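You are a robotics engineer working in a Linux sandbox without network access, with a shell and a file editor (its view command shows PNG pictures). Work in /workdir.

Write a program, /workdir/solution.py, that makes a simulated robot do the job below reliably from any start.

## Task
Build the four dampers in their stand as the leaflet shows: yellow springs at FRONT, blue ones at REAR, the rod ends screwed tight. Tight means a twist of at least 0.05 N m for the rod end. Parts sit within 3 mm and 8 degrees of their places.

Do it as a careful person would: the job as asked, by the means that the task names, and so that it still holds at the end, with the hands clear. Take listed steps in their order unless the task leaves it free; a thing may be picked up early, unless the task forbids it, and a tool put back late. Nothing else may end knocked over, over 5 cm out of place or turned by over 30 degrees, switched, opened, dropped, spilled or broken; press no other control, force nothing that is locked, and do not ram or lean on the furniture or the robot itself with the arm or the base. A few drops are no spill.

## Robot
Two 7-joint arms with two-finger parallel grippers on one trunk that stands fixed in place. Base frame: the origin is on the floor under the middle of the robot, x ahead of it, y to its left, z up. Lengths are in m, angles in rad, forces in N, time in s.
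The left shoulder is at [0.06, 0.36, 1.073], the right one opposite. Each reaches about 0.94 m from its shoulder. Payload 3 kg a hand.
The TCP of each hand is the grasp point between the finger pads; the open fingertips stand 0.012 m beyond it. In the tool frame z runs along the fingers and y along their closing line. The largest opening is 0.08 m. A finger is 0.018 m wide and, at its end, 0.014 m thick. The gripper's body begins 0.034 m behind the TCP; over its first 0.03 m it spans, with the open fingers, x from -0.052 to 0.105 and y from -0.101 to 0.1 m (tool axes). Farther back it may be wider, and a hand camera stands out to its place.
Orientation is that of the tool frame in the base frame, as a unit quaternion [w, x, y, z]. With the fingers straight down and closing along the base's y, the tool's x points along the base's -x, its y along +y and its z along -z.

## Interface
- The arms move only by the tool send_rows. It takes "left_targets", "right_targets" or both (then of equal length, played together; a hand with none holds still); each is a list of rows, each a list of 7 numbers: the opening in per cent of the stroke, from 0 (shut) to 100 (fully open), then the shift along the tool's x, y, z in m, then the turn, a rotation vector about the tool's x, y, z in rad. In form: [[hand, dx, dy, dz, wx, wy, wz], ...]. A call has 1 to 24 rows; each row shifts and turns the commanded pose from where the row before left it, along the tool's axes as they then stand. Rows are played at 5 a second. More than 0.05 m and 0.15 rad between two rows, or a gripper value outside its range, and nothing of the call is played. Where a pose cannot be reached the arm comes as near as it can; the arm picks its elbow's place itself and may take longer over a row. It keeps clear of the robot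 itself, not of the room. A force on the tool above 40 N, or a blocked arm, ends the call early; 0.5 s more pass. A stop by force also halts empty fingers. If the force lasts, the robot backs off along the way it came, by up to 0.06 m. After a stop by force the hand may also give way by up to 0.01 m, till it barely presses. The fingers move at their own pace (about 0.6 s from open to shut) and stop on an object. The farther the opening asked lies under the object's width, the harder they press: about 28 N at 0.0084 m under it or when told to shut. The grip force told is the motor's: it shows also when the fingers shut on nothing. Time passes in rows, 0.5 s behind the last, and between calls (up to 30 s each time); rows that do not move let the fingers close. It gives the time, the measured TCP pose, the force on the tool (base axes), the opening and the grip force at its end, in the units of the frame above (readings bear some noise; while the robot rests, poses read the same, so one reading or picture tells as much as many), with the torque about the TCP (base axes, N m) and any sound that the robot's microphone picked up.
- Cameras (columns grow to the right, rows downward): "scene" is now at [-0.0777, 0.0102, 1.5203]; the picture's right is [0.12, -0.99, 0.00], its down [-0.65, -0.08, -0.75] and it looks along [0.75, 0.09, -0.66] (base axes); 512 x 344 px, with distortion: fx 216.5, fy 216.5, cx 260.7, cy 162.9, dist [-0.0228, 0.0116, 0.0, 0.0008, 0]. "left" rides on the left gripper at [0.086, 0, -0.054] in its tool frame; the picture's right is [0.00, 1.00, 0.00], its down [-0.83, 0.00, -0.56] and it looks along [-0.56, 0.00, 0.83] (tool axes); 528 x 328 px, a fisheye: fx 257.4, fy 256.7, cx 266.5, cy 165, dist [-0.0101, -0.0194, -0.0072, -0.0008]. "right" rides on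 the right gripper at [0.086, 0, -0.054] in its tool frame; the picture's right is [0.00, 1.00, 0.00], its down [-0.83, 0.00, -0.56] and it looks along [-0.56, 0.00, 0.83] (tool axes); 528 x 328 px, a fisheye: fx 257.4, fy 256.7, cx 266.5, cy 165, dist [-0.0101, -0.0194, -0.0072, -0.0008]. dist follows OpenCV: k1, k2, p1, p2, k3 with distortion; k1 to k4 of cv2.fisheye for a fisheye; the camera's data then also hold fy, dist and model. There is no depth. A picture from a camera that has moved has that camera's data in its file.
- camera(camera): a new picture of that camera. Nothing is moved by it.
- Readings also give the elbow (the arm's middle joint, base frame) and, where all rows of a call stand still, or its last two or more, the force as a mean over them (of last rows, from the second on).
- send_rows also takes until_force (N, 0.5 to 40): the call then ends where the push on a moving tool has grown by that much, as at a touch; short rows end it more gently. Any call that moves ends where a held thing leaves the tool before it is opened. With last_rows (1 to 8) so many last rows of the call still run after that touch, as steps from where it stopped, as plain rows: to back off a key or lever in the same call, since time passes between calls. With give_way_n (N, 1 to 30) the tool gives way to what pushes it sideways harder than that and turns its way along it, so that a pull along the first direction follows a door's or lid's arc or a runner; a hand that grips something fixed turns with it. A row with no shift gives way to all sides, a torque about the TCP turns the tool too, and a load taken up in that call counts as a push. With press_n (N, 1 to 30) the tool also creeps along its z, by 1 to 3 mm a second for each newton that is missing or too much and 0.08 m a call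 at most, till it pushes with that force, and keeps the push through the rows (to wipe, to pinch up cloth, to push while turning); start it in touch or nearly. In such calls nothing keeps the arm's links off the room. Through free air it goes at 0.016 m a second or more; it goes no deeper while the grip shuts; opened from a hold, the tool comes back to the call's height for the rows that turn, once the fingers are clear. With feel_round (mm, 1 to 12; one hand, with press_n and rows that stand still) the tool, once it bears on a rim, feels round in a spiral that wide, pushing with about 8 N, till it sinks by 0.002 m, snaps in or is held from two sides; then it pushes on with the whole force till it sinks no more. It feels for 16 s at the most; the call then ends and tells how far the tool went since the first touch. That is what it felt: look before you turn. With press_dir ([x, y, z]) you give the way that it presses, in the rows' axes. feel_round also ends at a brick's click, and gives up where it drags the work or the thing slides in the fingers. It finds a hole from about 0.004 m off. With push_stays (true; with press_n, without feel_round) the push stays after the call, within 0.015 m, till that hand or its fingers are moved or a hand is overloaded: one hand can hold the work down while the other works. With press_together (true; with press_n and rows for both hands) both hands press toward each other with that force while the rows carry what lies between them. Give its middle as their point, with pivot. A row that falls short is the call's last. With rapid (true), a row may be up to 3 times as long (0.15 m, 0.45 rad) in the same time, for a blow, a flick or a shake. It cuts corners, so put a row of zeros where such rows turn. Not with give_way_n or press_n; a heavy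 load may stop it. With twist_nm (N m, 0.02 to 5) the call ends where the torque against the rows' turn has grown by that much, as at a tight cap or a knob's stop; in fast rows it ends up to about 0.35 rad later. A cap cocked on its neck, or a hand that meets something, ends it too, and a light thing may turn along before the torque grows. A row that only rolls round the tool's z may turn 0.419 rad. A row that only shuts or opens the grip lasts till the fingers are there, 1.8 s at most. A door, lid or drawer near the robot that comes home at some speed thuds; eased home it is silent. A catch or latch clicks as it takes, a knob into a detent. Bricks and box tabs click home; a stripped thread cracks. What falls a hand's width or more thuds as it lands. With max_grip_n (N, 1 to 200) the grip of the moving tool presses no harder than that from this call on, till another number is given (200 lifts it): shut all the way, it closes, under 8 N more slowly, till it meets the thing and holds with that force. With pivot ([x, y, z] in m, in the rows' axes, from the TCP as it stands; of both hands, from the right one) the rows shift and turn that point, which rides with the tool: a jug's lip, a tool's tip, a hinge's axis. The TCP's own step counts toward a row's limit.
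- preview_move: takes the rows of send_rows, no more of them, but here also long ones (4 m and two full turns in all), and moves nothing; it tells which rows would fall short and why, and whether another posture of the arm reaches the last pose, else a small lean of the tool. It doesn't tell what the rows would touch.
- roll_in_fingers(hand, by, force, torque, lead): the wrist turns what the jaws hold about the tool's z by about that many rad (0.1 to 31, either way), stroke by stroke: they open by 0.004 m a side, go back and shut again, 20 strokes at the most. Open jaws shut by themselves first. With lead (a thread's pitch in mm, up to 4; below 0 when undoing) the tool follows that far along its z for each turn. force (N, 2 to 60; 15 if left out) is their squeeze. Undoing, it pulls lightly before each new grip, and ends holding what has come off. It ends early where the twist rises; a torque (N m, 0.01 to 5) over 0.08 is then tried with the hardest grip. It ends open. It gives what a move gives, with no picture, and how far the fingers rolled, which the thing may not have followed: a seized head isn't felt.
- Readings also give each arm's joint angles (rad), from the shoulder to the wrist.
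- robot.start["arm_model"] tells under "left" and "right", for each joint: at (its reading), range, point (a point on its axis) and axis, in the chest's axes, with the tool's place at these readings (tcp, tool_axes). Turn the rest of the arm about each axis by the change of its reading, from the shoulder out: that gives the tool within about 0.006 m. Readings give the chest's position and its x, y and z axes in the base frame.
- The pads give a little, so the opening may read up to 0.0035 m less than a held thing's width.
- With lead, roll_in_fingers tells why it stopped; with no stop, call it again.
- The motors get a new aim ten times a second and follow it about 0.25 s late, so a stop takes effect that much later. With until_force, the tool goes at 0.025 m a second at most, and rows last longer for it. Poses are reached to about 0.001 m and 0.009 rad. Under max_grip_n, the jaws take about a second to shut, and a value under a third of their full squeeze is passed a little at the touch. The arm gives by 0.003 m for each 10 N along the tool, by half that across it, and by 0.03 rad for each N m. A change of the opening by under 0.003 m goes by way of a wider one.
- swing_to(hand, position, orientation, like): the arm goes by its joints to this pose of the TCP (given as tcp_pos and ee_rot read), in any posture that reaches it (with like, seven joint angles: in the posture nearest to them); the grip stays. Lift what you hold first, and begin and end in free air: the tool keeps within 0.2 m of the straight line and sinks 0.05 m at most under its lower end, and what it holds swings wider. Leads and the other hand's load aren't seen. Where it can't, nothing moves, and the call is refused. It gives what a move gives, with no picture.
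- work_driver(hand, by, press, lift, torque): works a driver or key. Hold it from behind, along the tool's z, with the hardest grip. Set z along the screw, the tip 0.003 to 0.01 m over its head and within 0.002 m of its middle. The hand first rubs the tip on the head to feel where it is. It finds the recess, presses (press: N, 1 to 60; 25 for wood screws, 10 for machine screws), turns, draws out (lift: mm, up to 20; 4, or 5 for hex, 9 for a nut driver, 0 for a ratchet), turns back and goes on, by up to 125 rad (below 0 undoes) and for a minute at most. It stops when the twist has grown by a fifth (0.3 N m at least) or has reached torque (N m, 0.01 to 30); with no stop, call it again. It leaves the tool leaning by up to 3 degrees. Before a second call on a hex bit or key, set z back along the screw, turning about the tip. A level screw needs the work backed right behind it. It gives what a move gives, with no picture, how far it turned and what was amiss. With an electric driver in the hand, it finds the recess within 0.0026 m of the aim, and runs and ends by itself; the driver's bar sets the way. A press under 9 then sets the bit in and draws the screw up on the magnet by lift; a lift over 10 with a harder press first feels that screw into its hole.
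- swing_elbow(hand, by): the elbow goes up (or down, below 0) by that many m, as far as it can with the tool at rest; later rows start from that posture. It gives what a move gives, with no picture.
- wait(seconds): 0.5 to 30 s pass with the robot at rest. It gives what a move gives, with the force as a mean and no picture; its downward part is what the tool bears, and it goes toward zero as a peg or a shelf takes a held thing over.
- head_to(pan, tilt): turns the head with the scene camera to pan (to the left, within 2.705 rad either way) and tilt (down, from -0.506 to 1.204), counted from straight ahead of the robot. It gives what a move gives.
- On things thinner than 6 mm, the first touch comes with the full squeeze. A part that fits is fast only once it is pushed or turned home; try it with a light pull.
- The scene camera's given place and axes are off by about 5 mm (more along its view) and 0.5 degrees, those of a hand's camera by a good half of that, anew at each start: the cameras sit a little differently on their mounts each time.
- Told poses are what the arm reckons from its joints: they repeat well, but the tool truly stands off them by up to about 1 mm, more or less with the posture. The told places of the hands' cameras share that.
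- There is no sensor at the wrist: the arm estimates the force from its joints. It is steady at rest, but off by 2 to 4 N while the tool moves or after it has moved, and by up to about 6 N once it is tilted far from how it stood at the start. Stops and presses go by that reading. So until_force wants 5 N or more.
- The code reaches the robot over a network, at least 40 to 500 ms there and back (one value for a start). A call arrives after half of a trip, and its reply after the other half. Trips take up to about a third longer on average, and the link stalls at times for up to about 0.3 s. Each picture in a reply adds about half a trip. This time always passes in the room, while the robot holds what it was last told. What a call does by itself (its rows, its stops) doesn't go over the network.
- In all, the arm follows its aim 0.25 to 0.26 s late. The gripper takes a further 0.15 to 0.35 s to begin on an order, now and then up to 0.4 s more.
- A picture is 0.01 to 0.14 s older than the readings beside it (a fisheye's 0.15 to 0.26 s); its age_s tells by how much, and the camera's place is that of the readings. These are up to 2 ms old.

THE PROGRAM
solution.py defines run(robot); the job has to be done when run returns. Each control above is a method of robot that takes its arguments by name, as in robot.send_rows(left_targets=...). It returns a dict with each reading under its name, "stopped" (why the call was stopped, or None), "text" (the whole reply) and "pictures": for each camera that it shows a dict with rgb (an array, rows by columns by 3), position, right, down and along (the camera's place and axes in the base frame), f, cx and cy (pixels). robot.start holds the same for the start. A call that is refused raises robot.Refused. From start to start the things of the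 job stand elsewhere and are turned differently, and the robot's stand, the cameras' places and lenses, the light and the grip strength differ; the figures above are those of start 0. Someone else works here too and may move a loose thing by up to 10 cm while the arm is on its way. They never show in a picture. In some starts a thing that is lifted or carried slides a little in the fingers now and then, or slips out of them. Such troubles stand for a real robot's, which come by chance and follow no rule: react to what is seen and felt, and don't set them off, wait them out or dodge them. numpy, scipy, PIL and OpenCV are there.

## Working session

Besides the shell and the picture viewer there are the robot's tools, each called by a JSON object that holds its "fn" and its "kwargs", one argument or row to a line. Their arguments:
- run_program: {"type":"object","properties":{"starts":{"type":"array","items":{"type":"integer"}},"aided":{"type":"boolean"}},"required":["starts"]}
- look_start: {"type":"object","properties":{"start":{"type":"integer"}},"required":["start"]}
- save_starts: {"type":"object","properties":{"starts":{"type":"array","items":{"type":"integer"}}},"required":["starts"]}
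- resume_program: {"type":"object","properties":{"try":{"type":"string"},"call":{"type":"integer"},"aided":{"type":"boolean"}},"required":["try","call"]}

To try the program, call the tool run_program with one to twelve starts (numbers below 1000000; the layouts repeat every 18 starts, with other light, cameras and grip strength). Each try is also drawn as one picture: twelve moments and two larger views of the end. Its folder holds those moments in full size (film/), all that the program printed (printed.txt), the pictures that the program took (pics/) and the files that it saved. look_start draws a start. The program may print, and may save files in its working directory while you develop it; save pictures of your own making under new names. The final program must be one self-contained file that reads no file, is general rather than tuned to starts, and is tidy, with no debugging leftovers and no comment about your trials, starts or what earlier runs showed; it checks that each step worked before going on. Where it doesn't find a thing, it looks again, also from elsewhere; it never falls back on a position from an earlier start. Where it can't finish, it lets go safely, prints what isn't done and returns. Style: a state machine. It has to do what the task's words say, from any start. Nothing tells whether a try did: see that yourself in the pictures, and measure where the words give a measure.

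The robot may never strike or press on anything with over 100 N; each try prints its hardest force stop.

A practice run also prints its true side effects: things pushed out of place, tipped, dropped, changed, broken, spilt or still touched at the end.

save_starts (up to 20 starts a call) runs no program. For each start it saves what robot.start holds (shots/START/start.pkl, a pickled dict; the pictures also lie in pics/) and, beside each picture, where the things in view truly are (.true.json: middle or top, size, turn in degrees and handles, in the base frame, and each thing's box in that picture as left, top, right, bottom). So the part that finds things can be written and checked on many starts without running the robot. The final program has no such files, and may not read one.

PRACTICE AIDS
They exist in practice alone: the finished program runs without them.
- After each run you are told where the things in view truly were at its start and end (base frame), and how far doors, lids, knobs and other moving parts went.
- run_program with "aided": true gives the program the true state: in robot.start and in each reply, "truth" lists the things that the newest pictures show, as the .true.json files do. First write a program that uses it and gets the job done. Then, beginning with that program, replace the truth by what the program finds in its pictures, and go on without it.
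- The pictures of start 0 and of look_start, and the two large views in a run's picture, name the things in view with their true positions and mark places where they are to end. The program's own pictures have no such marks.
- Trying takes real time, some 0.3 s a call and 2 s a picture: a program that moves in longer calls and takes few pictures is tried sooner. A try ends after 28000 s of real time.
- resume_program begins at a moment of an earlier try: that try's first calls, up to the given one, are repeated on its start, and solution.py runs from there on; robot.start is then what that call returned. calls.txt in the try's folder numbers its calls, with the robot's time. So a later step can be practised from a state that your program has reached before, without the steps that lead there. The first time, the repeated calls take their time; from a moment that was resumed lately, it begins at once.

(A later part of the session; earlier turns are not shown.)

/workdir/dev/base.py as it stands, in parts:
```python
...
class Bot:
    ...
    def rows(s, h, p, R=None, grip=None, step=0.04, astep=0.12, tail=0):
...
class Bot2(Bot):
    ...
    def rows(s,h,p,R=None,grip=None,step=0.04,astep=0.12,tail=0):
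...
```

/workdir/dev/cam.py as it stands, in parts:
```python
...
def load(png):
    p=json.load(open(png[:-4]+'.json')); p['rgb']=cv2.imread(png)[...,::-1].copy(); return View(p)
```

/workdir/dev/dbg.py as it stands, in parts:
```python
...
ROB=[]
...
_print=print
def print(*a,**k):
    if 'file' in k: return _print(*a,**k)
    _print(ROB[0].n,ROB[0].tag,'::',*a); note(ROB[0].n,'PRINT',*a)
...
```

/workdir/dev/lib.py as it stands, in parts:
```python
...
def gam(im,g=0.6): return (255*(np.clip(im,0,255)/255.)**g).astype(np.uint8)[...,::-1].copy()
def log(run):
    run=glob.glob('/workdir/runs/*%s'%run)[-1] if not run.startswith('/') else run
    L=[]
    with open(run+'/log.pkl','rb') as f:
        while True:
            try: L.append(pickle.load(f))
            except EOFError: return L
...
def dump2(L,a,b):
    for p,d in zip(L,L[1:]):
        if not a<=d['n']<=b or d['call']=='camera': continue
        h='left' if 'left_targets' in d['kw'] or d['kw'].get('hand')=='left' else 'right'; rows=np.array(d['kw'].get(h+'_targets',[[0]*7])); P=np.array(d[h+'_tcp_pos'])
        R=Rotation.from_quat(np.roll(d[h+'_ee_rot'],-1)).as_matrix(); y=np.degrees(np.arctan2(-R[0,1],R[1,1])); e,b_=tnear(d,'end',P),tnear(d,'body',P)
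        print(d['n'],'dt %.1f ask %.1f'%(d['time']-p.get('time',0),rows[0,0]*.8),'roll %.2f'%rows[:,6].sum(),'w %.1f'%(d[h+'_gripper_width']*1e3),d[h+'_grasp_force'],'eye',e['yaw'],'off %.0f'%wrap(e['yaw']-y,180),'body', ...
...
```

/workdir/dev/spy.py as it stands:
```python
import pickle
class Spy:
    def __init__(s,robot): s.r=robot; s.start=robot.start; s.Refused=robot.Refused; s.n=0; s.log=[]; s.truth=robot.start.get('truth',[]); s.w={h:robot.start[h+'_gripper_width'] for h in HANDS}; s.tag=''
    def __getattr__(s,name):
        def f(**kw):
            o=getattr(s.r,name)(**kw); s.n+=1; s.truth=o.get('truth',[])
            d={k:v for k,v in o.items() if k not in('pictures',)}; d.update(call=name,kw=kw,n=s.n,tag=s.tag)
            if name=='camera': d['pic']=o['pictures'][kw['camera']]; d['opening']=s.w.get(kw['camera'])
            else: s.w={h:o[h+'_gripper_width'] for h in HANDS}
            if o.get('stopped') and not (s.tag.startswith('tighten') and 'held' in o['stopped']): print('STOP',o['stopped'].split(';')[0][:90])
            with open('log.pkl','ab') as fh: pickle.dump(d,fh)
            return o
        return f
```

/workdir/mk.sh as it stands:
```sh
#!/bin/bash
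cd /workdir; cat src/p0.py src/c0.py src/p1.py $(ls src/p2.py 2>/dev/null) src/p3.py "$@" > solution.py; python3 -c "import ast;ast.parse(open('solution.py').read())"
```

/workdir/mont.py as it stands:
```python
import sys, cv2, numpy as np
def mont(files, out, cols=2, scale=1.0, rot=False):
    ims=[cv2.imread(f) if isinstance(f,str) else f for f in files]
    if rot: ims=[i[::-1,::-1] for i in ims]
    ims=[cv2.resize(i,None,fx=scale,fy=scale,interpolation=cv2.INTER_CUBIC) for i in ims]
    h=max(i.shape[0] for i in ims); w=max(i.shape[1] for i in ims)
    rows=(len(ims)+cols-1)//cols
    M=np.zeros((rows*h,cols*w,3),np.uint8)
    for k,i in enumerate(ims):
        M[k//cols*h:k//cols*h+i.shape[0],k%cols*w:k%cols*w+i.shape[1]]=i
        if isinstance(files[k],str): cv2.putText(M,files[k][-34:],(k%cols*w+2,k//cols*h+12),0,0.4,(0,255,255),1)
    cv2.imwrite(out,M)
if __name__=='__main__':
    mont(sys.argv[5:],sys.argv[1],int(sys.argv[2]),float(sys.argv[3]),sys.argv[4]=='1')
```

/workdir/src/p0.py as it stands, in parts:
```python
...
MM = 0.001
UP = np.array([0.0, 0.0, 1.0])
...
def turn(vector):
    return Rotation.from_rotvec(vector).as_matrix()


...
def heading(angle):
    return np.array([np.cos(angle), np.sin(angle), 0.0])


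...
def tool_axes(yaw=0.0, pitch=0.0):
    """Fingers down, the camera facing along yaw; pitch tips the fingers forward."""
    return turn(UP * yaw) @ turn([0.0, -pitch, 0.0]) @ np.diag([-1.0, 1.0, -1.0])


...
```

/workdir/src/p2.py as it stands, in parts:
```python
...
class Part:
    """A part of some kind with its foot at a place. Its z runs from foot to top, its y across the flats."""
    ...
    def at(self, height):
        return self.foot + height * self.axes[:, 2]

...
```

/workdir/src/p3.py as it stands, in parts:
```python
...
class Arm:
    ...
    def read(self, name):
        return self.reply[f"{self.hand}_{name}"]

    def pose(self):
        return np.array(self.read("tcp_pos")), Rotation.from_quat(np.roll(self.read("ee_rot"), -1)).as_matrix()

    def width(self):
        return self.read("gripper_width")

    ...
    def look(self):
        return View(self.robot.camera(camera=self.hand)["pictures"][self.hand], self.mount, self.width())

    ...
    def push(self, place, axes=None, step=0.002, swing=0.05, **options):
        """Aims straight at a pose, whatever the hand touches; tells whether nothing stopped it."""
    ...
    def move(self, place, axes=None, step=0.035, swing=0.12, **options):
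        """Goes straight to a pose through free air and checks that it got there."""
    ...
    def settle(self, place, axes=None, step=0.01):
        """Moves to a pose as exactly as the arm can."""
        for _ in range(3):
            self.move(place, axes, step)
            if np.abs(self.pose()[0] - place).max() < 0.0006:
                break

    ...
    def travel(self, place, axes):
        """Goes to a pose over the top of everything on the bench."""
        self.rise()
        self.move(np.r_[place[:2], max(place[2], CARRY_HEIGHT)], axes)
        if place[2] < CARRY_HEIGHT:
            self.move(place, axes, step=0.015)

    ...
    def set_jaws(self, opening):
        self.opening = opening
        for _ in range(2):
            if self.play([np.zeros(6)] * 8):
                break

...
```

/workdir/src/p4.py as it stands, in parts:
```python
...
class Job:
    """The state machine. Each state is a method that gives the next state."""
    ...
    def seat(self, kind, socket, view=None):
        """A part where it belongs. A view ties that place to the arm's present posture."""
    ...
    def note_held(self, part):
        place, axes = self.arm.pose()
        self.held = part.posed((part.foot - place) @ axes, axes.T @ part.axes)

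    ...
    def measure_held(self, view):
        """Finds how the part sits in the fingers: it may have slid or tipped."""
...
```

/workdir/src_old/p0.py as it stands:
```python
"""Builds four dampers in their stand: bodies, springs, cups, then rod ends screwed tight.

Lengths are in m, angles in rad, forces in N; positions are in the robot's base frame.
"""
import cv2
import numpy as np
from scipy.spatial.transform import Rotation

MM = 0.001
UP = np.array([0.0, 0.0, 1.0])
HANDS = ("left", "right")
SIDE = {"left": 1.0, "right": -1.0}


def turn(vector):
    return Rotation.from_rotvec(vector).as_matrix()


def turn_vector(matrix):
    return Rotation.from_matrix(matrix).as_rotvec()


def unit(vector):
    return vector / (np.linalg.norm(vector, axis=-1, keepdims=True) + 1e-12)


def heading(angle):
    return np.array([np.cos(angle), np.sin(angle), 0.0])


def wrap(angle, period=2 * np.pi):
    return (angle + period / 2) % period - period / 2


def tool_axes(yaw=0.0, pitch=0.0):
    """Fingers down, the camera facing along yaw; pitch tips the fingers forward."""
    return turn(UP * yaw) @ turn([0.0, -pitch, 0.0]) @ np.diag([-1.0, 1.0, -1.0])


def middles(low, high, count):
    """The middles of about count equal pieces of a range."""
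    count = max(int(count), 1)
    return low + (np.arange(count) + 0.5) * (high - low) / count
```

```bash
cd /workdir && cat > /tmp/a.py <<'E'
exec(open('dev/lib.py').read())
L=log('034_start7')
from collections import Counter
c=Counter(d['tag'] for d in L if d['tag'].startswith('tigh')); print(c)
n0=[d['n'] for d in L if d['tag']=='tighten tightening 3']; print(n0[0],n0[-1])
dump2(L,n0[0]+20,n0[0]+62); print(); dump2(L,n0[-1]-45,n0[-1])
E
python3 /tmp/a.py | cut -c1-150; tail -5 runs/034_start7/printed.txt
```

```text
Counter({'tighten tightening 3': 557, 'tighten tightening 1': 544, 'tighten tightening 0': 532, 'tighten tightening 2': 179})
418 974
438 dt 2.7 ask 8.7 roll 0.00 w 8.9 0.0 eye -37.0 off 6 body -87.0 0 tz 0.11 
439 dt 2.7 ask 16.0 roll 0.00 w 16.0 0.0 eye -37.0 off 6 body -87.0 0 tz 0.12 
440 dt 2.6 ask 9.2 roll 0.00 w 9.9 0.0 eye -37.0 off 6 body -87.0 0 tz 0.15 
441 dt 2.5 ask 17.0 roll 0.00 w 16.9 0.1 eye -37.0 off 6 body -87.0 0 tz 0.13 
442 dt 2.7 ask 7.9 roll 0.00 w 7.8 0.1 eye -39.0 off 4 body -89.0 0 tz 0.15 
443 dt 0.8 ask 8.4 roll 0.10 w 8.0 0.5 eye -45.0 off 4 body -95.0 0 tz 0.11 
444 dt 0.9 ask 8.4 roll 0.10 w 8.0 0.8 eye -50.0 off 5 body -96.0 0 tz -0.01 
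445 dt 0.8 ask 8.4 roll 0.10 w 8.0 0.4 eye -56.0 off 5 body -96.0 0 tz 0.24 
446 dt 0.9 ask 8.4 roll 0.10 w 8.0 0.7 eye -61.0 off 5 body -96.0 1 tz 0.09 
447 dt 0.9 ask 8.4 roll 0.10 w 8.0 0.5 eye -67.0 off 5 body -96.0 0 tz 0.23 
448 dt 0.8 ask 8.4 roll 0.10 w 8.0 0.7 eye -72.0 off 6 body -96.0 0 tz 0.23 
449 dt 0.9 ask 8.4 roll 0.10 w 8.0 0.5 eye -78.0 off 6 body -96.0 0 tz 0.01 
450 dt 1.4 ask 8.4 roll -0.15 w 7.8 0.0 eye -78.0 off -3 body -95.0 0 tz -0.06 
451 dt 1.7 ask 8.4 roll 0.00 w 7.8 0.2 eye -78.0 off -3 body -95.0 0 tz 0.08 
452 dt 5.5 ask 20.0 roll -3.15 w 19.8 0.1 eye -78.0 off -3 body -95.0 0 tz 0.15 
453 dt 1.4 ask 20.0 roll 0.00 w 19.8 0.1 eye -78.0 off -3 body -95.0 0 tz 0.11 
454 dt 2.5 ask 8.7 roll 0.00 w 9.7 0.1 eye -78.0 off -4 body -95.0 0 tz 0.07 
455 dt 2.6 ask 16.0 roll 0.00 w 15.6 0.1 eye -78.0 off -4 body -95.0 0 tz 0.1 
456 dt 2.7 ask 8.3 roll 0.00 w 9.1 0.0 eye -78.0 off -4 body -95.0 0 tz 0.15 
457 dt 2.7 ask 17.0 roll 0.00 w 17.1 0.1 eye -78.0 off -4 body -95.0 0 tz 0.14 
458 dt 2.6 ask 9.4 roll 0.00 w 10.1 0.0 eye -78.0 off -4 body -95.0 0 tz 0.23 
459 dt 2.7 ask 18.0 roll 0.00 w 18.1 0.1 eye -78.0 off -4 body -95.0 0 tz 0.26 
460 dt 2.5 ask 7.5 roll 0.00 w 8.4 0.1 eye -78.0 off -4 body -95.0 0 tz 0.21 
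461 dt 2.6 ask 19.0 roll 0.00 w 19.4 0.1 eye -78.0 off -4 body -95.0 0 tz 0.22 
462 dt 2.7 ask 8.7 roll 0.00 w 8.6 0.0 eye -78.0 off -4 body -95.0 0 tz 0.19 
463 dt 0.9 ask 9.2 roll 0.10 w 8.6 0.1 eye -78.0 off 2 body -95.0 0 tz 0.04 
464 dt 0.8 ask 9.2 roll 0.10 w 8.7 0.2 eye -78.0 off 8 body -95.0 0 tz 0.0 
465 dt 0.9 ask 9.2 roll 0.10 w 8.7 0.5 eye -83.0 off 9 body -96.0 0 tz 0.07 
466 dt 0.8 ask 9.2 roll 0.10 w 8.7 0.8 eye -89.0 off 8 body -96.0 0 tz 0.25 
467 dt 0.9 ask 9.2 roll 0.10 w 8.7 0.6 eye -94.0 off 9 body -96.0 0 tz 0.09 
468 dt 0.9 ask 9.2 roll 0.10 w 8.7 1.1 eye -100.0 off 9 body -96.0 0 tz 0.08 
469 dt 0.8 ask 9.2 roll 0.10 w 8.7 0.5 eye -105.0 off 9 body -95.0 0 tz 0.0 
470 dt 0.9 ask 9.2 roll 0.10 w 8.7 0.5 eye -112.0 off 9 body -95.0 0 tz 0.1 
471 dt 0.9 ask 9.2 roll 0.10 w 8.7 0.7 eye -117.0 off 9 body -95.0 0 tz 0.24 
472 dt 0.8 ask 9.2 roll 0.10 w 8.7 0.6 eye -123.0 off 9 body -96.0 0 tz 0.08 
473 dt 0.9 ask 9.2 roll 0.10 w 8.7 0.7 eye -129.0 off 9 body -95.0 1 tz 0.07 
474 dt 0.9 ask 9.2 roll 0.10 w 8.7 1.1 eye -135.0 off 9 body -95.0 1 tz 0.0 
475 dt 0.8 ask 9.2 roll 0.10 w 8.7 1.1 eye -140.0 off 9 body -95.0 1 tz 0.04 
476 dt 0.9 ask 9.2 roll 0.10 w 8.7 0.9 eye -146.0 off 9 body -95.0 0 tz 0.22 
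477 dt 0.9 ask 9.2 roll 0.10 w 8.7 0.4 eye -152.0 off 9 body -95.0 1 tz -0.01 
478 dt 0.8 ask 9.2 roll 0.10 w 8.7 0.1 eye -157.0 off 9 body -95.0 0 tz 0.23 
479 dt 0.9 ask 9.2 roll 0.10 w 8.7 0.7 eye -163.0 off 9 body -95.0 1 tz 0.25 
480 dt 0.8 ask 9.2 roll 0.10 w 8.7 0.6 eye -168.0 off 9 body -95.0 1 tz 0.04 

929 dt 0.8 ask 9.2 roll 0.10 w 10.1 4.4 eye -25.0 off 19 body -97.0 0 tz 0.24 
930 dt 0.9 ask 9.2 roll 0.10 w 10.3 5.1 eye -30.0 off 19 body -98.0 0 tz 0.29 
931 dt 0.9 ask 9.2 roll 0.10 w 10.3 5.1 eye -34.0 off 21 body -98.0 0 tz 0.18 
932 dt 0.8 ask 9.2 roll 0.10 w 10.6 5.7 eye -37.0 off 24 body -98.0 0 tz 0.2 
933 dt 0.9 ask 9.2 roll 0.10 w 10.8 6.3 eye -41.0 off 25 body -98.0 0 tz 0.26 
934 dt 0.8 ask 9.2 roll 0.10 w 10.8 6.8 eye -46.0 off 26 body -98.0 0 tz 0.17 
935 dt 0.9 ask 9.2 roll 0.10 w 11.2 7.2 eye -50.0 off 28 body -98.0 0 tz 0.33 
936 dt 0.9 ask 9.2 roll 0.09 w 11.2 7.7 eye -54.0 off 29 body -98.0 0 tz 0.29 
937 dt 0.8 ask 9.2 roll -0.10 w 10.8 6.6 eye -52.0 off 25 body -96.0 1 tz 0.14 
938 dt 0.9 ask 9.2 roll -0.10 w 10.3 4.7 eye -52.0 off 19 body -96.0 0 tz 0.1 
939 dt 0.9 ask 9.2 roll -0.10 w 9.5 2.7 eye -52.0 off 14 body -96.0 0 tz 0.21 
940 dt 1.1 ask 9.2 roll -0.10 w 8.7 1.3 eye -52.0 off 9 body -96.0 0 tz 0.16 STOP
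941 dt 1.3 ask 9.2 roll -0.15 w 8.4 0.1 eye -51.0 off 1 body -95.0 0 tz 0.21 
942 dt 1.6 ask 9.2 roll 0.00 w 8.4 0.0 eye -51.0 off 1 body -95.0 0 tz 0.1 
943 dt 1.1 ask 20.0 roll 0.00 w 20.3 0.0 eye -51.0 off 1 body -95.0 0 tz 0.21 
944 dt 1.5 ask 20.0 roll 0.00 w 20.3 0.1 eye -51.0 off 1 body -95.0 0 tz 0.02 
945 dt 2.6 ask 8.7 roll 0.00 w 8.6 0.1 eye -51.0 off 1 body -95.0 0 tz -0.02 
946 dt 0.9 ask 9.2 roll 0.10 w 8.6 0.2 eye -51.0 off 7 body -95.0 0 tz 0.16 
947 dt 0.9 ask 9.2 roll 0.10 w 9.1 1.3 eye -52.0 off 12 body -96.0 0 tz 0.31 
948 dt 0.8 ask 9.2 roll 0.10 w 9.9 3.6 eye -53.0 off 17 body -97.0 1 tz 0.12 
949 dt 0.9 ask 9.2 roll 0.10 w 10.4 4.4 eye -53.0 off 22 body -97.0 1 tz 0.12 
950 dt 0.9 ask 9.2 roll 0.10 w 11.0 6.1 eye -54.0 off 27 body -98.0 1 tz 0.06 
951 dt 0.8 ask 9.2 roll -0.10 w 10.6 4.4 eye -53.0 off 23 body -96.0 1 tz 0.13 
952 dt 0.9 ask 9.2 roll -0.10 w 9.9 3.3 eye -52.0 off 18 body -96.0 1 tz 0.16 
953 dt 1.3 ask 9.2 roll -0.10 w 9.1 1.4 eye -52.0 off 12 body -96.0 1 tz 0.24 STOP
954 dt 1.3 ask 9.2 roll -0.15 w 8.6 0.0 eye -52.0 off 4 body -95.0 0 tz 0.08 
955 dt 1.6 ask 9.2 roll 0.00 w 8.6 0.1 eye -52.0 off 4 body -95.0 0 tz 0.05 
956 dt 5.5 ask 20.0 roll -3.14 w 19.6 0.1 eye -52.0 off 4 body -95.0 0 tz 0.03 
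957 dt 1.4 ask 20.0 roll 0.00 w 19.6 0.1 eye -52.0 off 4 body -95.0 0 tz 0.14 
958 dt 2.7 ask 8.7 roll 0.00 w 9.1 0.0 eye -52.0 off 4 body -95.0 0 tz 0.11 
959 dt 2.8 ask 16.0 roll 0.00 w 16.1 0.0 eye -52.0 off 4 body -95.0 0 tz 0.15 
960 dt 2.5 ask 9.4 roll 0.00 w 10.1 0.1 eye -52.0 off 4 body -95.0 0 tz 0.13 
961 dt 2.5 ask 17.0 roll 0.00 w 17.1 0.1 eye -52.0 off 4 body -95.0 0 tz 0.15 
962 dt 2.6 ask 7.9 roll 0.00 w 8.2 0.0 eye -52.0 off 4 body -95.0 0 tz 0.15 
963 dt 2.7 ask 18.0 roll 0.00 w 18.2 0.1 eye -52.0 off 4 body -95.0 0 tz 0.08 
964 dt 2.4 ask 8.5 roll 0.00 w 8.4 0.1 eye -52.0 off 4 body -95.0 0 tz 0.05 
965 dt 0.9 ask 9.0 roll 0.10 w 8.7 0.7 eye -52.0 off 9 body -96.0 0 tz 0.18 
966 dt 0.9 ask 9.0 roll 0.10 w 9.3 2.7 eye -53.0 off 14 body -97.0 0 tz 0.15 
967 dt 0.8 ask 9.0 roll 0.10 w 10.1 4.2 eye -54.0 off 19 body -97.0 0 tz 0.07 
968 dt 0.9 ask 9.0 roll 0.10 w 10.6 5.2 eye -55.0 off 23 body -98.0 0 tz 0.01 
969 dt 1.6 ask 9.0 roll 0.10 w 11.0 9.7 eye -56.0 off 28 body -98.0 0 tz 0.16 
970 dt 1.5 ask 9.0 roll -0.10 w 10.6 5.4 eye -55.0 off 23 body -97.0 0 tz 0.25 
971 dt 0.9 ask 9.0 roll -0.10 w 10.1 3.8 eye -54.0 off 19 body -96.0 0 tz 0.17 
972 dt 1.8 ask 9.0 roll -0.10 w 9.1 0.0 eye -65.0 off 2 body -95.0 0 tz 0.06 STOP
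973 dt 1.3 ask 9.0 roll -0.15 w 9.1 0.0 eye -65.0 off -6 body -95.0 0 tz 0.24 
974 dt 1.6 ask 9.0 roll 0.00 w 9.1 0.1 eye -65.0 off -6 body -95.0 0 tz 0.18 
239 insert_part cup 1 :: insert_part: the cup is not seen between the fingers
2231 finish - - :: All four dampers are built and tight.
```

```bash
cd /workdir && cat > /tmp/a.py <<'E'
exec(open('dev/lib.py').read())
L=log('034_start7')
for k in (3,1):
    n0=[d['n'] for d in L if d['tag']=='tighten tightening %d'%k]; print(n0[0],n0[-1])
    dump2(L,n0[0]+6,n0[0]+19)
n0=[d['n'] for d in L if d['tag']=='tighten tightening 2']; print(n0[0],n0[-1])
dump2(L,n0[0]+6,n0[0]+30); print(); dump2(L,n0[-1]-50,n0[-1])
E
python3 /tmp/a.py | cut -c1-150|sed 's/ tz [-0-9.]*//'
```

```text
418 974
424 dt 1.5 ask 20.0 roll 0.00 w 20.5 0.0 eye 1.0 off 2 body -90.0 0 
425 dt 2.5 ask 11.0 roll 0.00 w 10.4 0.0 eye 1.0 off 2 body -90.0 0 
426 dt 1.9 ask 11.5 roll 0.87 w 12.7 3.1 eye -13.0 off 38 body -95.0 0 
427 dt 1.1 ask 11.5 roll 0.30 w 12.7 3.1 eye -30.0 off 38 body -96.0 0 
428 dt 1.1 ask 11.5 roll 0.26 w 12.7 3.3 eye -45.0 off 38 body -96.0 0 
429 dt 0.8 ask 11.5 roll -0.10 w 12.7 3.7 eye -40.0 off 37 body -90.0 0 
430 dt 0.9 ask 11.5 roll -0.10 w 12.5 2.8 eye -35.0 off 37 body -86.0 0 
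431 dt 0.9 ask 11.5 roll -0.10 w 12.2 1.7 eye -34.0 off 32 body -85.0 0 
432 dt 0.8 ask 11.5 roll -0.10 w 11.6 0.2 eye -37.0 off 23 body -87.0 0 
433 dt 0.9 ask 11.5 roll -0.30 w 11.6 0.2 eye -37.0 off 23 body -87.0 0 STOP
434 dt 1.4 ask 11.5 roll -0.29 w 11.6 0.1 eye -37.0 off 6 body -87.0 0 
435 dt 1.7 ask 11.5 roll 0.00 w 11.6 0.0 eye -37.0 off 6 body -87.0 0 
436 dt 1.6 ask 20.0 roll 0.00 w 20.5 0.0 eye -37.0 off 6 body -87.0 0 
437 dt 1.4 ask 20.0 roll 0.00 w 20.5 0.1 eye -37.0 off 6 body -87.0 0 
1154 1697
1160 dt 1.4 ask 20.0 roll 0.00 w 19.6 0.1 eye 1.0 off -5 body -90.0 0 
1161 dt 1.1 ask 20.0 roll 0.00 w 19.6 0.0 eye 1.0 off -5 body -90.0 0 
1162 dt 1.1 ask 20.0 roll 0.00 w 19.6 0.0 eye 1.0 off -5 body -90.0 0 
1163 dt 2.6 ask 11.0 roll 0.00 w 10.4 0.1 eye 1.0 off -5 body -90.0 0 
1164 dt 2.1 ask 11.5 roll 0.87 w 12.5 4.4 eye -7.0 off 37 body -94.0 0 
1165 dt 0.9 ask 11.5 roll -0.10 w 12.5 4.1 eye -1.0 off 37 body -89.0 0 
1166 dt 0.8 ask 11.5 roll -0.10 w 12.2 3.6 eye 1.0 off 33 body -87.0 0 
1167 dt 1.4 ask 11.5 roll -0.10 w 25.3 0.0 eye -14.0 off 12 body -90.0 1 STOP
1168 dt 1.4 ask 11.5 roll -0.30 w 11.2 0.2 eye -16.0 off -7 body -90.0 0 
1169 dt 1.7 ask 11.5 roll 0.00 w 11.2 0.0 eye -16.0 off -7 body -90.0 0 
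1170 dt 1.6 ask 20.0 roll -0.00 w 20.3 0.0 eye -16.0 off -7 body -90.0 0 
1171 dt 1.4 ask 20.0 roll 0.00 w 20.3 0.0 eye -16.0 off -7 body -90.0 0 
1172 dt 1.1 ask 20.0 roll 0.00 w 20.3 0.1 eye -16.0 off -7 body -90.0 0 
1173 dt 1.1 ask 20.0 roll 0.00 w 20.3 0.0 eye -16.0 off -7 body -90.0 0 
975 1153
981 dt 1409.6 ask 20.0 roll -0.02 w 20.1 0.1 eye 0.0 off -3 body -90.0 0 
982 dt 1.5 ask 20.0 roll 0.00 w 20.1 0.1 eye 0.0 off -3 body -90.0 0 
983 dt 2.7 ask 11.0 roll 0.00 w 11.2 0.0 eye 0.0 off -3 body -90.0 0 
984 dt 2.6 ask 16.0 roll 0.00 w 16.1 0.1 eye 0.0 off -3 body -90.0 0 
985 dt 2.5 ask 11.5 roll 0.00 w 11.2 0.1 eye 0.0 off -3 body -90.0 0 
986 dt 1.5 ask 12.0 roll 0.87 w 11.4 0.2 eye -24.0 off 23 body -96.0 1 
987 dt 1.4 ask 12.0 roll 0.87 w 11.4 0.5 eye -73.0 off 24 body -95.0 1 
988 dt 1.3 ask 12.0 roll 0.65 w 11.6 1.3 eye -110.0 off 24 body -95.0 1 
989 dt 1.4 ask 12.0 roll -0.30 w 11.2 0.1 eye -110.0 off 7 body -95.0 0 
990 dt 1.7 ask 12.0 roll 0.00 w 11.2 0.0 eye -110.0 off 7 body -95.0 0 
991 dt 5.5 ask 20.0 roll -3.14 w 20.1 0.0 eye -110.0 off 7 body -95.0 0 
992 dt 1.5 ask 20.0 roll 0.00 w 20.1 0.0 eye -110.0 off 7 body -95.0 0 
993 dt 2.6 ask 11.0 roll 0.00 w 11.2 0.1 eye -110.0 off 7 body -95.0 0 
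994 dt 2.7 ask 16.0 roll 0.00 w 16.1 0.1 eye -110.0 off 7 body -95.0 0 
995 dt 2.5 ask 11.5 roll 0.00 w 11.2 0.0 eye -110.0 off 7 body -95.0 0 
996 dt 1.4 ask 12.0 roll 0.87 w 11.4 1.0 eye -143.0 off 24 body -96.0 0 
997 dt 1.5 ask 12.0 roll 0.87 w 11.6 0.9 eye 167.0 off 23 body -96.0 1 
998 dt 1.4 ask 12.0 roll 0.87 w 11.6 0.7 eye 118.0 off 25 body -95.0 0 
999 dt 1.5 ask 12.0 roll 0.83 w 11.6 1.0 eye 70.0 off 24 body -96.0 1 
1000 dt 1.5 ask 12.0 roll -0.30 w 11.2 0.0 eye 71.0 off 8 body -95.0 0 
1001 dt 1.6 ask 12.0 roll 0.00 w 11.2 0.2 eye 71.0 off 8 body -95.0 0 
1002 dt 5.5 ask 20.0 roll -3.14 w 20.1 0.1 eye 71.0 off 7 body -95.0 0 
1003 dt 1.5 ask 20.0 roll 0.00 w 20.1 0.1 eye 71.0 off 8 body -95.0 0 
1004 dt 2.6 ask 11.0 roll 0.00 w 11.2 0.0 eye 71.0 off 8 body -95.0 0 
1005 dt 2.7 ask 16.0 roll 0.00 w 16.1 0.1 eye 71.0 off 8 body -95.0 0 

1103 dt 1.4 ask 20.0 roll 0.00 w 20.1 0.1 eye -109.0 off 7 body -95.0 0 
1104 dt 2.5 ask 11.0 roll 0.00 w 11.2 0.1 eye -109.0 off 7 body -95.0 0 
1105 dt 2.5 ask 16.0 roll 0.00 w 16.1 0.0 eye -109.0 off 7 body -95.0 0 
1106 dt 2.4 ask 11.5 roll 0.00 w 11.2 0.0 eye -109.0 off 7 body -95.0 0 
1107 dt 1.7 ask 12.0 roll 0.87 w 11.4 1.5 eye -143.0 off 23 body -95.0 0 
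1108 dt 1.5 ask 12.0 roll 0.87 w 11.6 0.9 eye 168.0 off 24 body -96.0 1 
1109 dt 1.4 ask 12.0 roll 0.87 w 11.6 0.6 eye 118.0 off 24 body -95.0 1 
1110 dt 1.5 ask 12.0 roll 0.83 w 11.6 1.0 eye 71.0 off 25 body -95.0 1 
1111 dt 1.5 ask 12.0 roll -0.30 w 11.2 0.1 eye 71.0 off 7 body -95.0 0 
1112 dt 1.6 ask 12.0 roll 0.00 w 11.2 0.0 eye 71.0 off 7 body -95.0 0 
1113 dt 5.5 ask 20.0 roll -3.14 w 20.1 0.1 eye 71.0 off 7 body -95.0 0 
1114 dt 1.5 ask 20.0 roll 0.00 w 20.1 0.1 eye 71.0 off 8 body -95.0 0 
1115 dt 2.6 ask 11.0 roll 0.00 w 11.2 0.2 eye 71.0 off 8 body -95.0 0 
1116 dt 2.5 ask 16.0 roll 0.00 w 16.1 0.1 eye 71.0 off 8 body -95.0 0 
1117 dt 2.7 ask 11.5 roll 0.00 w 11.4 0.0 eye 71.0 off 8 body -95.0 0 
1118 dt 1.5 ask 12.0 roll 0.87 w 11.8 1.5 eye 40.0 off 27 body -95.0 1 
1119 dt 1.5 ask 12.0 roll 0.87 w 12.5 2.5 eye -2.0 off 34 body -96.0 1 
1120 dt 1.1 ask 12.0 roll 0.30 w 12.9 4.6 eye -12.0 off 41 body -97.0 1 
1121 dt 1.2 ask 12.0 roll -0.10 w 12.9 4.3 eye -7.0 off 41 body -91.0 1 
1122 dt 0.9 ask 12.0 roll -0.10 w 12.9 3.8 eye -1.0 off 41 body -86.0 1 
1123 dt 0.9 ask 12.0 roll -0.10 w 12.5 3.0 eye 0.0 off 36 body -85.0 1 
1124 dt 0.8 ask 12.0 roll -0.10 w 12.2 1.7 eye 0.0 off 30 body -85.0 0 
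1125 dt 0.9 ask 12.0 roll -0.10 w 11.6 0.5 eye -6.0 off 24 body -91.0 0 STOP
1126 dt 1.4 ask 12.0 roll -0.30 w 11.4 0.2 eye -6.0 off 7 body -91.0 0 
1127 dt 1.7 ask 12.0 roll 0.00 w 11.4 0.1 eye -6.0 off 7 body -91.0 0 
1128 dt 1.6 ask 20.0 roll -0.00 w 20.3 0.1 eye -6.0 off 7 body -91.0 0 
1129 dt 1.4 ask 20.0 roll 0.00 w 20.3 0.0 eye -6.0 off 7 body -91.0 0 
1130 dt 2.5 ask 8.7 roll 0.00 w 8.9 0.1 eye -6.0 off 7 body -91.0 0 
1131 dt 2.7 ask 16.0 roll 0.00 w 16.0 0.1 eye -6.0 off 7 body -91.0 0 
1132 dt 2.6 ask 9.2 roll 0.00 w 9.9 0.1 eye -6.0 off 7 body -91.0 0 
1133 dt 2.7 ask 17.0 roll 0.00 w 16.7 0.0 eye -6.0 off 7 body -91.0 0 
1134 dt 2.7 ask 7.9 roll 0.00 w 7.6 0.0 eye -10.0 off 3 body -95.0 0 
1135 dt 0.8 ask 8.4 roll 0.10 w 8.4 2.2 eye -12.0 off 7 body -96.0 0 
1136 dt 0.9 ask 8.4 roll 0.10 w 8.7 2.8 eye -14.0 off 10 body -97.0 1 
1137 dt 0.8 ask 8.4 roll 0.10 w 8.9 3.6 eye -18.0 off 13 body -97.0 1 
1138 dt 0.9 ask 8.4 roll 0.10 w 9.1 4.7 eye -23.0 off 13 body -97.0 1 
1139 dt 0.9 ask 8.4 roll 0.10 w 9.3 4.2 eye -28.0 off 14 body -98.0 1 
1140 dt 0.8 ask 8.4 roll 0.10 w 9.5 4.8 eye -32.0 off 16 body -98.0 1 
1141 dt 0.9 ask 8.4 roll 0.10 w 9.7 4.9 eye -37.0 off 16 body -98.0 1 
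1142 dt 0.9 ask 8.4 roll 0.10 w 9.9 6.0 eye -41.0 off 18 body -98.0 1 
1143 dt 0.8 ask 8.4 roll 0.10 w 10.1 6.1 eye -45.0 off 20 body -98.0 1 
1144 dt 0.9 ask 8.4 roll 0.10 w 10.3 6.5 eye -49.0 off 21 body -98.0 1 
1145 dt 0.9 ask 8.4 roll 0.10 w 10.4 7.5 eye -53.0 off 23 body -98.0 1 
1146 dt 0.8 ask 8.4 roll 0.10 w 10.6 8.1 eye -58.0 off 24 body -98.0 1 
1147 dt 0.9 ask 8.4 roll -0.10 w 10.1 6.5 eye -56.0 off 20 body -96.0 1 
1148 dt 0.9 ask 8.4 roll -0.10 w 9.3 4.3 eye -56.0 off 14 body -96.0 1 
1149 dt 0.8 ask 8.4 roll -0.10 w 8.6 2.4 eye -56.0 off 9 body -96.0 1 
1150 dt 0.9 ask 8.4 roll -0.10 w 8.4 1.9 eye -56.0 off 9 body -96.0 1 STOP
1151 dt 0.9 ask 8.4 roll -0.10 w 7.8 0.4 eye -55.0 off 4 body -96.0 1 
1152 dt 1.2 ask 8.4 roll -0.15 w 7.6 0.0 eye -53.0 off -3 body -93.0 0 
1153 dt 1.7 ask 8.4 roll 0.00 w 7.4 0.0 eye -53.0 off -3 body -93.0 0 
```

```bash
cd /workdir && ls -lt dev/*.py | head -12; cat dev/x0.py dev/x2.py dev/x3.py; cat show.sh dev/show.sh 2>/dev/null; ls runs | tail -30
```

```text
-rw-r--r-- 1 agent agent  872 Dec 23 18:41 dev/spy.py
-rw-r--r-- 1 agent agent 1907 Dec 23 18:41 dev/dbg.py
-rw-r--r-- 1 agent agent  940 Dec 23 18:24 dev/x3.py
-rw-r--r-- 1 agent agent 1804 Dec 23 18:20 dev/v6.py
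-rw-r--r-- 1 agent agent  721 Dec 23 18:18 dev/v5.py
-rw-r--r-- 1 agent agent 1318 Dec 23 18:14 dev/v4.py
-rw-r--r-- 1 agent agent 2149 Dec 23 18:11 dev/v3.py
-rw-r--r-- 1 agent agent 1539 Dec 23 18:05 dev/v2.py
-rw-r--r-- 1 agent agent 1314 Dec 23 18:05 dev/v1.py
-rw-r--r-- 1 agent agent 3249 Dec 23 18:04 dev/lib.py
-rw-r--r-- 1 agent agent 3211 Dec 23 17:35 dev/x2.py
-rw-r--r-- 1 agent agent  746 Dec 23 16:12 dev/x1.py
import pickle
def tn(r,name,p): return min([t for t in r['truth'] if name in t['name']],key=lambda t:np.linalg.norm(np.array(t['centre'])-p),default=None)
def tr(a,tag='',names=('body','end')):
    p=a.pose()[0]
    print(tag,'t %.2f w %.1f'%(a.reply['time'],a.read('gripper_width')*1e3),a.read('grasp_force'),np.round(p*1e3,1),a.force(),*[t and (np.round(np.array(t['centre'])*1e3).astype(int).tolist(),t['yaw'],t['tilt']) for t in [tn(a.reply,n,p) for n in names]],'STOP' if a.reply['stopped'] else '')
def run(robot):
    robot=Spy(robot); A={h:Arm(robot,h) for h in HANDS}
    def park(a): a.move(np.array([0.5,0.45*SIDE[a.hand],1.0]),tool_axes(0,0.1))
    def roll(d): n=int(abs(d)/0.3)+1; a.play([[0,0,0,0,0,d/n]]*n)
    def twist(): w=min(a.read('gripper_width'),0.0144); return a.read('grasp_force')*(np.sqrt(0.0145**2-w*w)+0.2*w)
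    for k in (3,2,1,0):
        h='right' if k==3 else 'left'; a=A[h]; robot.tag='screw %d'%k
        if k==2: park(A['right'])
        top=np.array([0.765,0.0347+(1.5-k)*PITCH,0.872]); Y0=a.azimuth(top)+np.pi/2; total=0; a.opening=0.022; tight=False; ask=0.011
        top[:2]+=np.random.default_rng().uniform(-0.8,0.8,2)*MM; print(k,top)
        a.move(top+UP*0.06,tool_axes(0)); a.move(top+UP*0.025); a.look(); a.play([np.zeros(6)]); n0=robot.n
        t=tn(a.reply,'end',top)
        if t is None or np.linalg.norm(t['centre']-top)>0.025 or t['tilt']>5: print('skip',k); a.move(top+UP*0.06); continue
        eye=np.radians(t['yaw']); o=[]
        for stroke in range(22):
            y=Y0-(Y0-eye+0.01)%np.pi+0.01; P=top-UP*min(total*0.0007/2/np.pi,0.004); a.opening=0.02
            a.move(P+UP*0.014,tool_axes(y),swing=0.14); a.move(P,step=0.005); a.set_jaws(ask)
            w0=a.read('gripper_width'); back=0.3 if ask>0.01 else 0.15
            if not ask-0.0009<w0<ask+0.0008: print('   ODD',robot.n,a.read('gripper_width'),a.read('grasp_force'),a.force())
            lim=0.03 if ask>0.01 else 0.095; T=[]
            while y>Y0-np.pi-0.25 and twist()<lim:
                d=min(0.1 if ask<0.01 else 0.3 if twist()>0.018 else 0.87,y-(Y0-np.pi-0.3)); roll(d); y-=d; total+=d; T.append('%.1f/%.1f'%(a.read('gripper_width')*1e3,a.read('grasp_force')))
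            if twist()>=lim:
                tr(a,'lim %d call %d total %.1f'%(k,robot.n,total)); tight=ask<0.01; ask=0.0087; T.append('|')
            for j in range(10):
                if a.read('grasp_force')<1.5: break
                roll(-0.1); y+=0.1; T.append('%.1f/%.1f'%(a.read('gripper_width')*1e3,a.read('grasp_force')))
            roll(-back); y+=back; T.append('%.1f/%.1f'%(a.read('gripper_width')*1e3,a.read('grasp_force')))
            e=tn(a.reply,'end',top)
            if '|' in T: print('   ',*T,'off %.0f'%wrap(e['yaw']-np.degrees(a.yaw_of(a.aim,a.axes)),180))
            o.append((round(w0*1e4),*np.round((e['centre']-top)[:2]*1e3).astype(int).tolist())); a.move(a.aim+UP*0.014,step=0.004)
            t=tn(a.reply,'body',top)
            if t['tilt']>3 or t['centre'][2]>0.7985: print('   TILT',robot.n,t['tilt'],t['centre']); break
            if tight: break
            total-=0.3; eye=y
        else: tr(a,'NOT TIGHT')
        print(' '.join('%d:%d,%d'%x for x in o))
        if tight and k%2:
            a.set_jaws(0.02)
            for tq in (0.05,0.1):
                ye=np.radians(tn(a.reply,'end',top)['yaw']); y=a.azimuth(top)+wrap(ye-a.azimuth(top),np.pi); a.move(top+UP*0.01,tool_axes(y)); a.move(top-UP*0.009,step=0.005)
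                a.reply=robot.roll_in_fingers(hand=h,by=1.5,force=12,torque=tq,lead=0.7); a.aim,a.axes=a.pose(); tr(a,'  roll %.2f'%tq); a.set_jaws(0.02)
        a.move(top+UP*0.025,step=0.008); a.move(top+UP*0.06)
    park(A['left'])
    print(' '*3000)
def run(robot):
    robot=Spy(robot); a=Arm(robot,'right'); end=a.opening<0.015; a.opening=0.004 if end else 0.019; nm='end' if end else 'cup'
    a.look(); a.play([np.zeros(6)]); tr(a,'',('body',nm)); P=a.aim-UP*0.006; depth=0.007 if end else 0.0058
    for ax in (0,1,0):
        o=[]
        for d in (0,0.5,-0.5,1,-1,1.5,-1.5,2,-2,3,-3):
            Q=P+np.eye(3)[ax]*d*MM; a.move(Q); p0=a.pose()[0]; a.move(Q-UP*depth,step=0.002); p=a.pose()[0]; e=tn(a.reply,nm,p)
            o.append('(%.1f,%.1f) lag %.1f F %.0f tilt %d/%d'%(*((p0-P)[:2]*1e3),(p-a.aim)[2]*1e3,a.force()[2],e['tilt'],tn(a.reply,'body',p)['tilt'])); a.move(Q,step=0.002)
        print('; '.join(o)); tr(a,'',('body',nm))
    if not end:
        a.move(P); o=[]
        for z in np.arange(2,27,2): a.move(P-UP*z*MM,step=0.002); p=a.pose()[0]; o.append('%d: lag %.1f z %d'%(z,(p-a.aim)[2]*1e3,1e3*tn(a.reply,nm,p)['centre'][2]+.5))
        print(o)
    print(' '*3000)
#!/bin/bash
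R=${1:-$(ls -d runs/* | tail -1)}
grep -v "^ *$" $R/printed.txt | sed -e 's/ rot \[[^]]*\]//' -e 's/ \[\]$//' -e 's/ left / /;s/ right / /' | grep -v ^move | cut -c1-${2:-400}
015_start0
016_start0
017_start0
018_start0
019_start0
020_start0
021_start0
022_start1
022_start2
023_start3
023_start4
023_start5
023_start6
023_start7
023_start8
024_start1
024_start2
024_start7
024_start9
025_start1
026_start3
027_start3
028_start3
029_start3
030_start3
031_start3
032_start3
033_start3
034_start3
034_start7
```

```bash
cd /workdir && cat > /tmp/a.py <<'E'
exec(open('dev/lib.py').read())
for run in ('030_start3','031_start3','032_start3','033_start3','034_start7'):
    L=log(run); S=[]; 
    for p,d in zip(L,L[1:]):
        if d['call']!='send_rows' or 'time' not in p: continue
        h='left' if 'left_targets' in d['kw'] else 'right'; rows=np.array(d['kw'][h+'_targets']); ask=rows[0,0]*.8; w=d[h+'_gripper_width']*1e3
        if not (d['tag'].startswith('tigh') or d['tag'].startswith('screw')) or ask>13: continue
        if len(rows)==8 and not rows[:,1:].any(): S.append([d['n'],round(ask,1),round(w,1),0,[]]); continue
        if not S: continue
        S[-1][3]+=1
        ex=d['time']-p['time']-0.5-0.2*len(rows)
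        if ex>(0.5 if run[-1]=='7' else 0.75): S[-1][4].append((d['n'],round(ask,1),round(ex,1),round(w,1),d[h+'_grasp_force'],bool(d['stopped'])))
    S=[s for s in S if s[3]]
    print(run,len(S),'wider than ask',sum(s[2]>s[1]+0.15 for s in S))
    for s in S:
        if s[4]: print('  ',*s)
E
python3 /tmp/a.py | cut -c1-250
```

```text
030_start3 44 wider than ask 5
   126 8.7 9.5 10 [(128, np.float64(8.7), 0.9, 9.5, 0.4, False), (133, np.float64(8.7), 1.0, 7.2, 8.8, False)]
   162 8.7 9.3 13 [(167, np.float64(8.7), 0.8, 9.1, 0.0, False), (172, np.float64(8.7), 0.9, 9.5, 0.1, False)]
   199 11.0 11.0 6 [(200, np.float64(11.0), 0.8, 10.6, 0.1, False)]
   302 8.7 8.9 6 [(305, np.float64(8.7), 1.0, 7.0, 8.1, False)]
   445 8.7 9.7 27 [(447, np.float64(8.7), 0.8, 6.8, 6.5, False), (450, np.float64(8.7), 0.9, 12.5, 0.4, False), (453, np.float64(8.7), 0.8, 10.8, 6.3, False), (466, np.float64(8.7), 1.1, 9.1, 1.9, True)]
031_start3 0 wider than ask 0
032_start3 0 wider than ask 0
033_start3 0 wider than ask 0
034_start7 58 wider than ask 0
   425 11.0 10.4 10 [(426, np.float64(11.5), 0.6, 12.7, 3.1, False)]
   945 8.7 8.6 10 [(953, np.float64(9.2), 0.6, 9.1, 1.4, True)]
   964 8.5 8.4 12 [(969, np.float64(9.0), 0.9, 11.0, 9.7, False), (970, np.float64(9.0), 0.8, 10.6, 5.4, False), (972, np.float64(9.0), 1.1, 9.1, 0.0, True)]
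   1117 11.5 11.4 10 [(1121, np.float64(12.0), 0.5, 12.9, 4.3, False)]
   1163 11.0 10.4 6 [(1164, np.float64(11.5), 0.8, 12.5, 4.4, False), (1167, np.float64(11.5), 0.7, 25.3, 0.0, True)]
   1705 11.0 10.4 9 [(1706, np.float64(11.5), 0.8, 13.3, 8.8, False), (1710, np.float64(11.5), 0.7, 12.5, 4.3, False), (1712, np.float64(11.5), 0.8, 11.4, 0.0, True)]
   2199 8.7 8.0 30 [(2214, np.float64(9.2), 0.9, 8.7, 0.1, True), (2219, np.float64(9.2), 0.8, 11.0, 7.3, False), (2227, np.float64(9.2), 0.5, 23.2, 0.0, True)]
```

```bash
cd /workdir && cat > dev/mkres.py <<'E'
# usage: mkres.py run call -> writes tmp/res.py with the Job state at that call
import sys,pickle,glob,numpy as np
run,n=sys.argv[1],int(sys.argv[2]); S=[]
with open('/workdir/runs/%s/states.pkl'%run,'rb') as f:
    while True:
        try: S.append(pickle.load(f))
        except EOFError: break
s=[s for s in S if s['n']<=n][-1]
f=lambda D:'{'+','.join('%r:np.array(%r)'%(k,np.array(v).tolist()) for k,v in D.items())+'}'
open('/workdir/tmp/res.py','w').write('''
def job_at(robot):
    ROB[:]=[Spy(robot)]; ROB[0].n=%d; j=Job(ROB[0]); j.stand=%s; j.todo=%r; j.built=%r
    for h,m in %s.items(): j.arms[h].mount=m
    return j
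def tn(r,name,p): return min([t for t in r['truth'] if name in t['name']],key=lambda t:np.linalg.norm(np.array(t['centre'])-p),default=None)
def tr(a,tag='',names=('body','end')):
    p=a.pose()[0]
    _print(a.robot.n,tag,'w %%.1f'%%(a.width()*1e3),a.read('grasp_force'),np.round(p*1e3,1),'lag %%.1f'%%((p-a.aim)[2]*1e3),'Fz',a.read('contact_force')[2],*[t and '%%s y%%d t%%d'%%(np.round(np.array(t['centre'])*1e3).astype(int).tolist(),t['yaw'],t['tilt']) for t in [tn(a.reply,n,p) for n in names]],'STOP' if a.reply['stopped'] else '')
def run(robot): job_at(robot).run()
'''%(n,f(s['stand']),s['todo'],s['built'],f(s['mount'])))
E
python3 dev/mkres.py 034_start3 356
cat > dev/x4.py <<'E'
def run(robot):
    j=job_at(robot); a=j.arm=j.arms['right']; a.opening=0.022
    part=Part('rod end',np.array([.6508,-.2425,.7524]),turn(UP*np.radians(-109)))
    a.move(part.at(0.015),step=0.005); a.settle(part.at(0.015)); a.set_jaws(0.0); j.note_held(part); tr(a,'grip')
    a.move(a.aim+UP*0.03,step=0.008); ax=tool_axes(0)
    a.travel(j.seat('rod end',3).foot+UP*0.033-ax@j.held.foot,ax); v=a.look(); j.measure_held(v); P=j.seat('rod end',3,v).foot-ax@j.held.foot; _print(P*1e3)
    a.settle(P+UP*0.008); a.look()
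    for r in (3,2.3,1.7,1.2,0.6,0):
        for ang in (0,1,2,3):
            Q=P+r*MM*heading(ang*np.pi/2); a.settle(Q+UP*0.005); p0=a.pose()[0]; a.push(Q-UP*0.001,step=0.002); tr(a,'%.1f %s'%(r,(p0-P)[:2]*1e3))
            a.push(Q+UP*0.005,step=0.002); b=tn(a.reply,'body',P)
            if b['centre'][2]>0.7995 or b['tilt']>3: tr(a,'END'); _print(' '*3000); return
    _print(' '*3000)
E
./mk.sh src/p4.py dev/spy.py dev/dbg.py tmp/res.py dev/x4.py
```

```text
(no output)
```

{"fn": "resume_program", "kwargs": {
  "try": "034_start3",
  "call": 356,
  "aided": true
}}

```text
start 3: the program ran to its end; ended at 662 s after 27 calls; force stops 0; side effects: sk end2 is still touched; picture: runs/035_start3/film.png
truly, at the start (base frame, m): damper body middle [0.811, 0.395, 0.793], turned -107.0 degrees; damper spring middle [0.684, 0.266, 0.778], turned -86.0 degrees; spring cup middle [0.72, -0.173, 0.758], turned -108.0 degrees; damper body middle [0.798, 0.353, 0.793], turned -107.0 degrees; damper spring middle [0.69, 0.178, 0.778], turned -86.0 degrees; spring cup middle [0.707, -0.215, 0.758], turned -108.0 degrees; damper body middle [0.785, 0.311, 0.793], turned -107.0 degrees; damper spring middle [0.693, 0.134, 0.778], turned -86.0 degrees; spring cup middle [0.693, -0.257, 0.758], turned -108.0 degrees; damper body middle [0.771, 0.269, 0.793], turned -107.0 degrees; damper spring middle [0.687, 0.222, 0.778], turned -86.0 degrees; spring cup middle [0.679, -0.298, 0.758], turned -108.0 degrees; rod end middle [0.679, -0.159, 0.765], turned -108.0 degrees; rod end middle [0.665, -0.201, 0.765], turned -108.0 degrees; rod end middle [0.651, -0.243, 0.765], turned -108.0 degrees; rod end middle [0.637, -0.284, 0.765], turned -108.0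 degrees
truly, at the end (base frame, m): damper body middle [0.766, -0.049, 0.803], turned -90.0 degrees; damper spring middle [0.765, 0.062, 0.804], turned -51.0 degrees; spring cup middle [0.765, 0.12, 0.832], turned -101.0 degrees; damper body middle [0.765, 0.063, 0.797], turned -90.0 degrees; damper spring middle [0.765, 0.119, 0.804], turned -51.0 degrees; spring cup middle [0.765, 0.062, 0.832], turned -100.0 degrees; damper body middle [0.765, 0.119, 0.797], turned -90.0 degrees; damper spring middle [0.766, -0.049, 0.81], turned -100.0 degrees; spring cup middle [0.766, -0.049, 0.838], turned -109.0 degrees; damper body middle [0.765, 0.007, 0.797], turned -90.0 degrees; damper spring middle [0.765, 0.007, 0.804], turned -90.0 degrees; spring cup middle [0.765, 0.007, 0.832], turned -129.0 degrees; rod end middle [0.765, 0.119, 0.856], turned -160.0 degrees; rod end middle [0.765, 0.007, 0.856], turned 180.0 degrees; rod end middle [0.766, -0.049, 0.862], turned -175.0 degrees; rod end middle [0.765, 0.063, 0.856], turned -179.0 degrees
```

```bash
cd /workdir && cat > show.sh <<'E'
#!/bin/bash
R=${1:-$(ls -d runs/* | tail -1)}
grep -v "^ *$" $R/printed.txt | cut -c1-${2:-300}
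E
chmod +x show.sh; ./show.sh
```

```text
359 grip w 8.9 20.0 [ 651.1 -242.2  767.3] lag -0.0 Fz -0.5 [765, -50, 797] y-90 t0 [651, -243, 766] y-108 t0 
[764.6 -49.4 858.4]
370 3.0 [3.5 0.2] w 8.9 20.2 [768.5 -49.1 860.2] lag 2.8 Fz 3.9 [765, -50, 798] y-90 t0 [768, -49, 859] y-180 t1 
373 3.0 [0.1 2.7] w 8.9 20.2 [765.5 -46.6 860.2] lag 2.9 Fz 3.7 [765, -50, 798] y-90 t0 [765, -46, 859] y-180 t1 
376 3.0 [-3.2  0.1] w 8.9 20.1 [762.3 -49.2 860.1] lag 2.8 Fz 4.8 [765, -50, 798] y-90 t0 [761, -49, 859] y-180 t1 
379 3.0 [-0.5 -3.1] w 8.9 19.8 [765.5 -52.5 860.2] lag 2.8 Fz 2.3 [765, -50, 798] y-90 t0 [764, -52, 859] y-180 t1 
382 2.3 [ 2.3 -0.3] w 8.9 19.2 [766.9 -49.8 857.4] lag 0.0 Fz -0.4 [766, -49, 798] y-90 t0 [766, -49, 856] y-175 t0 
383 END w 8.9 19.8 [766.9 -49.8 863.5] lag 0.1 Fz -2.6 [766, -49, 803] y-90 t0 [766, -49, 862] y-175 t0 
```

```bash
cd /workdir && cat > /tmp/a.py <<'E'
exec(open('dev/lib.py').read())
ims=[]
for run,ns in (('034_start3',(341,364)),('035_start3',None),('034_start7',None)):
    L=log(run)
    for d in L:
        if d['call']=='camera' and (d['n'] in ns if ns else (d['tag'].startswith('insert_part rod end') and d['tag'][-1] in '03') or run[2]=='5'):
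            im=gam(d['pic']['rgb'].astype(float),0.7); ims.append(cv2.resize(im[110:270,200:333][::-1,::-1],None,fx=3,fy=3,interpolation=cv2.INTER_CUBIC))
cv2.imwrite('tmp/a.png',np.vstack([np.hstack(ims[:3]),np.hstack(ims[3:6])]))
E
python3 /tmp/a.py
```

```text
(no output)
```

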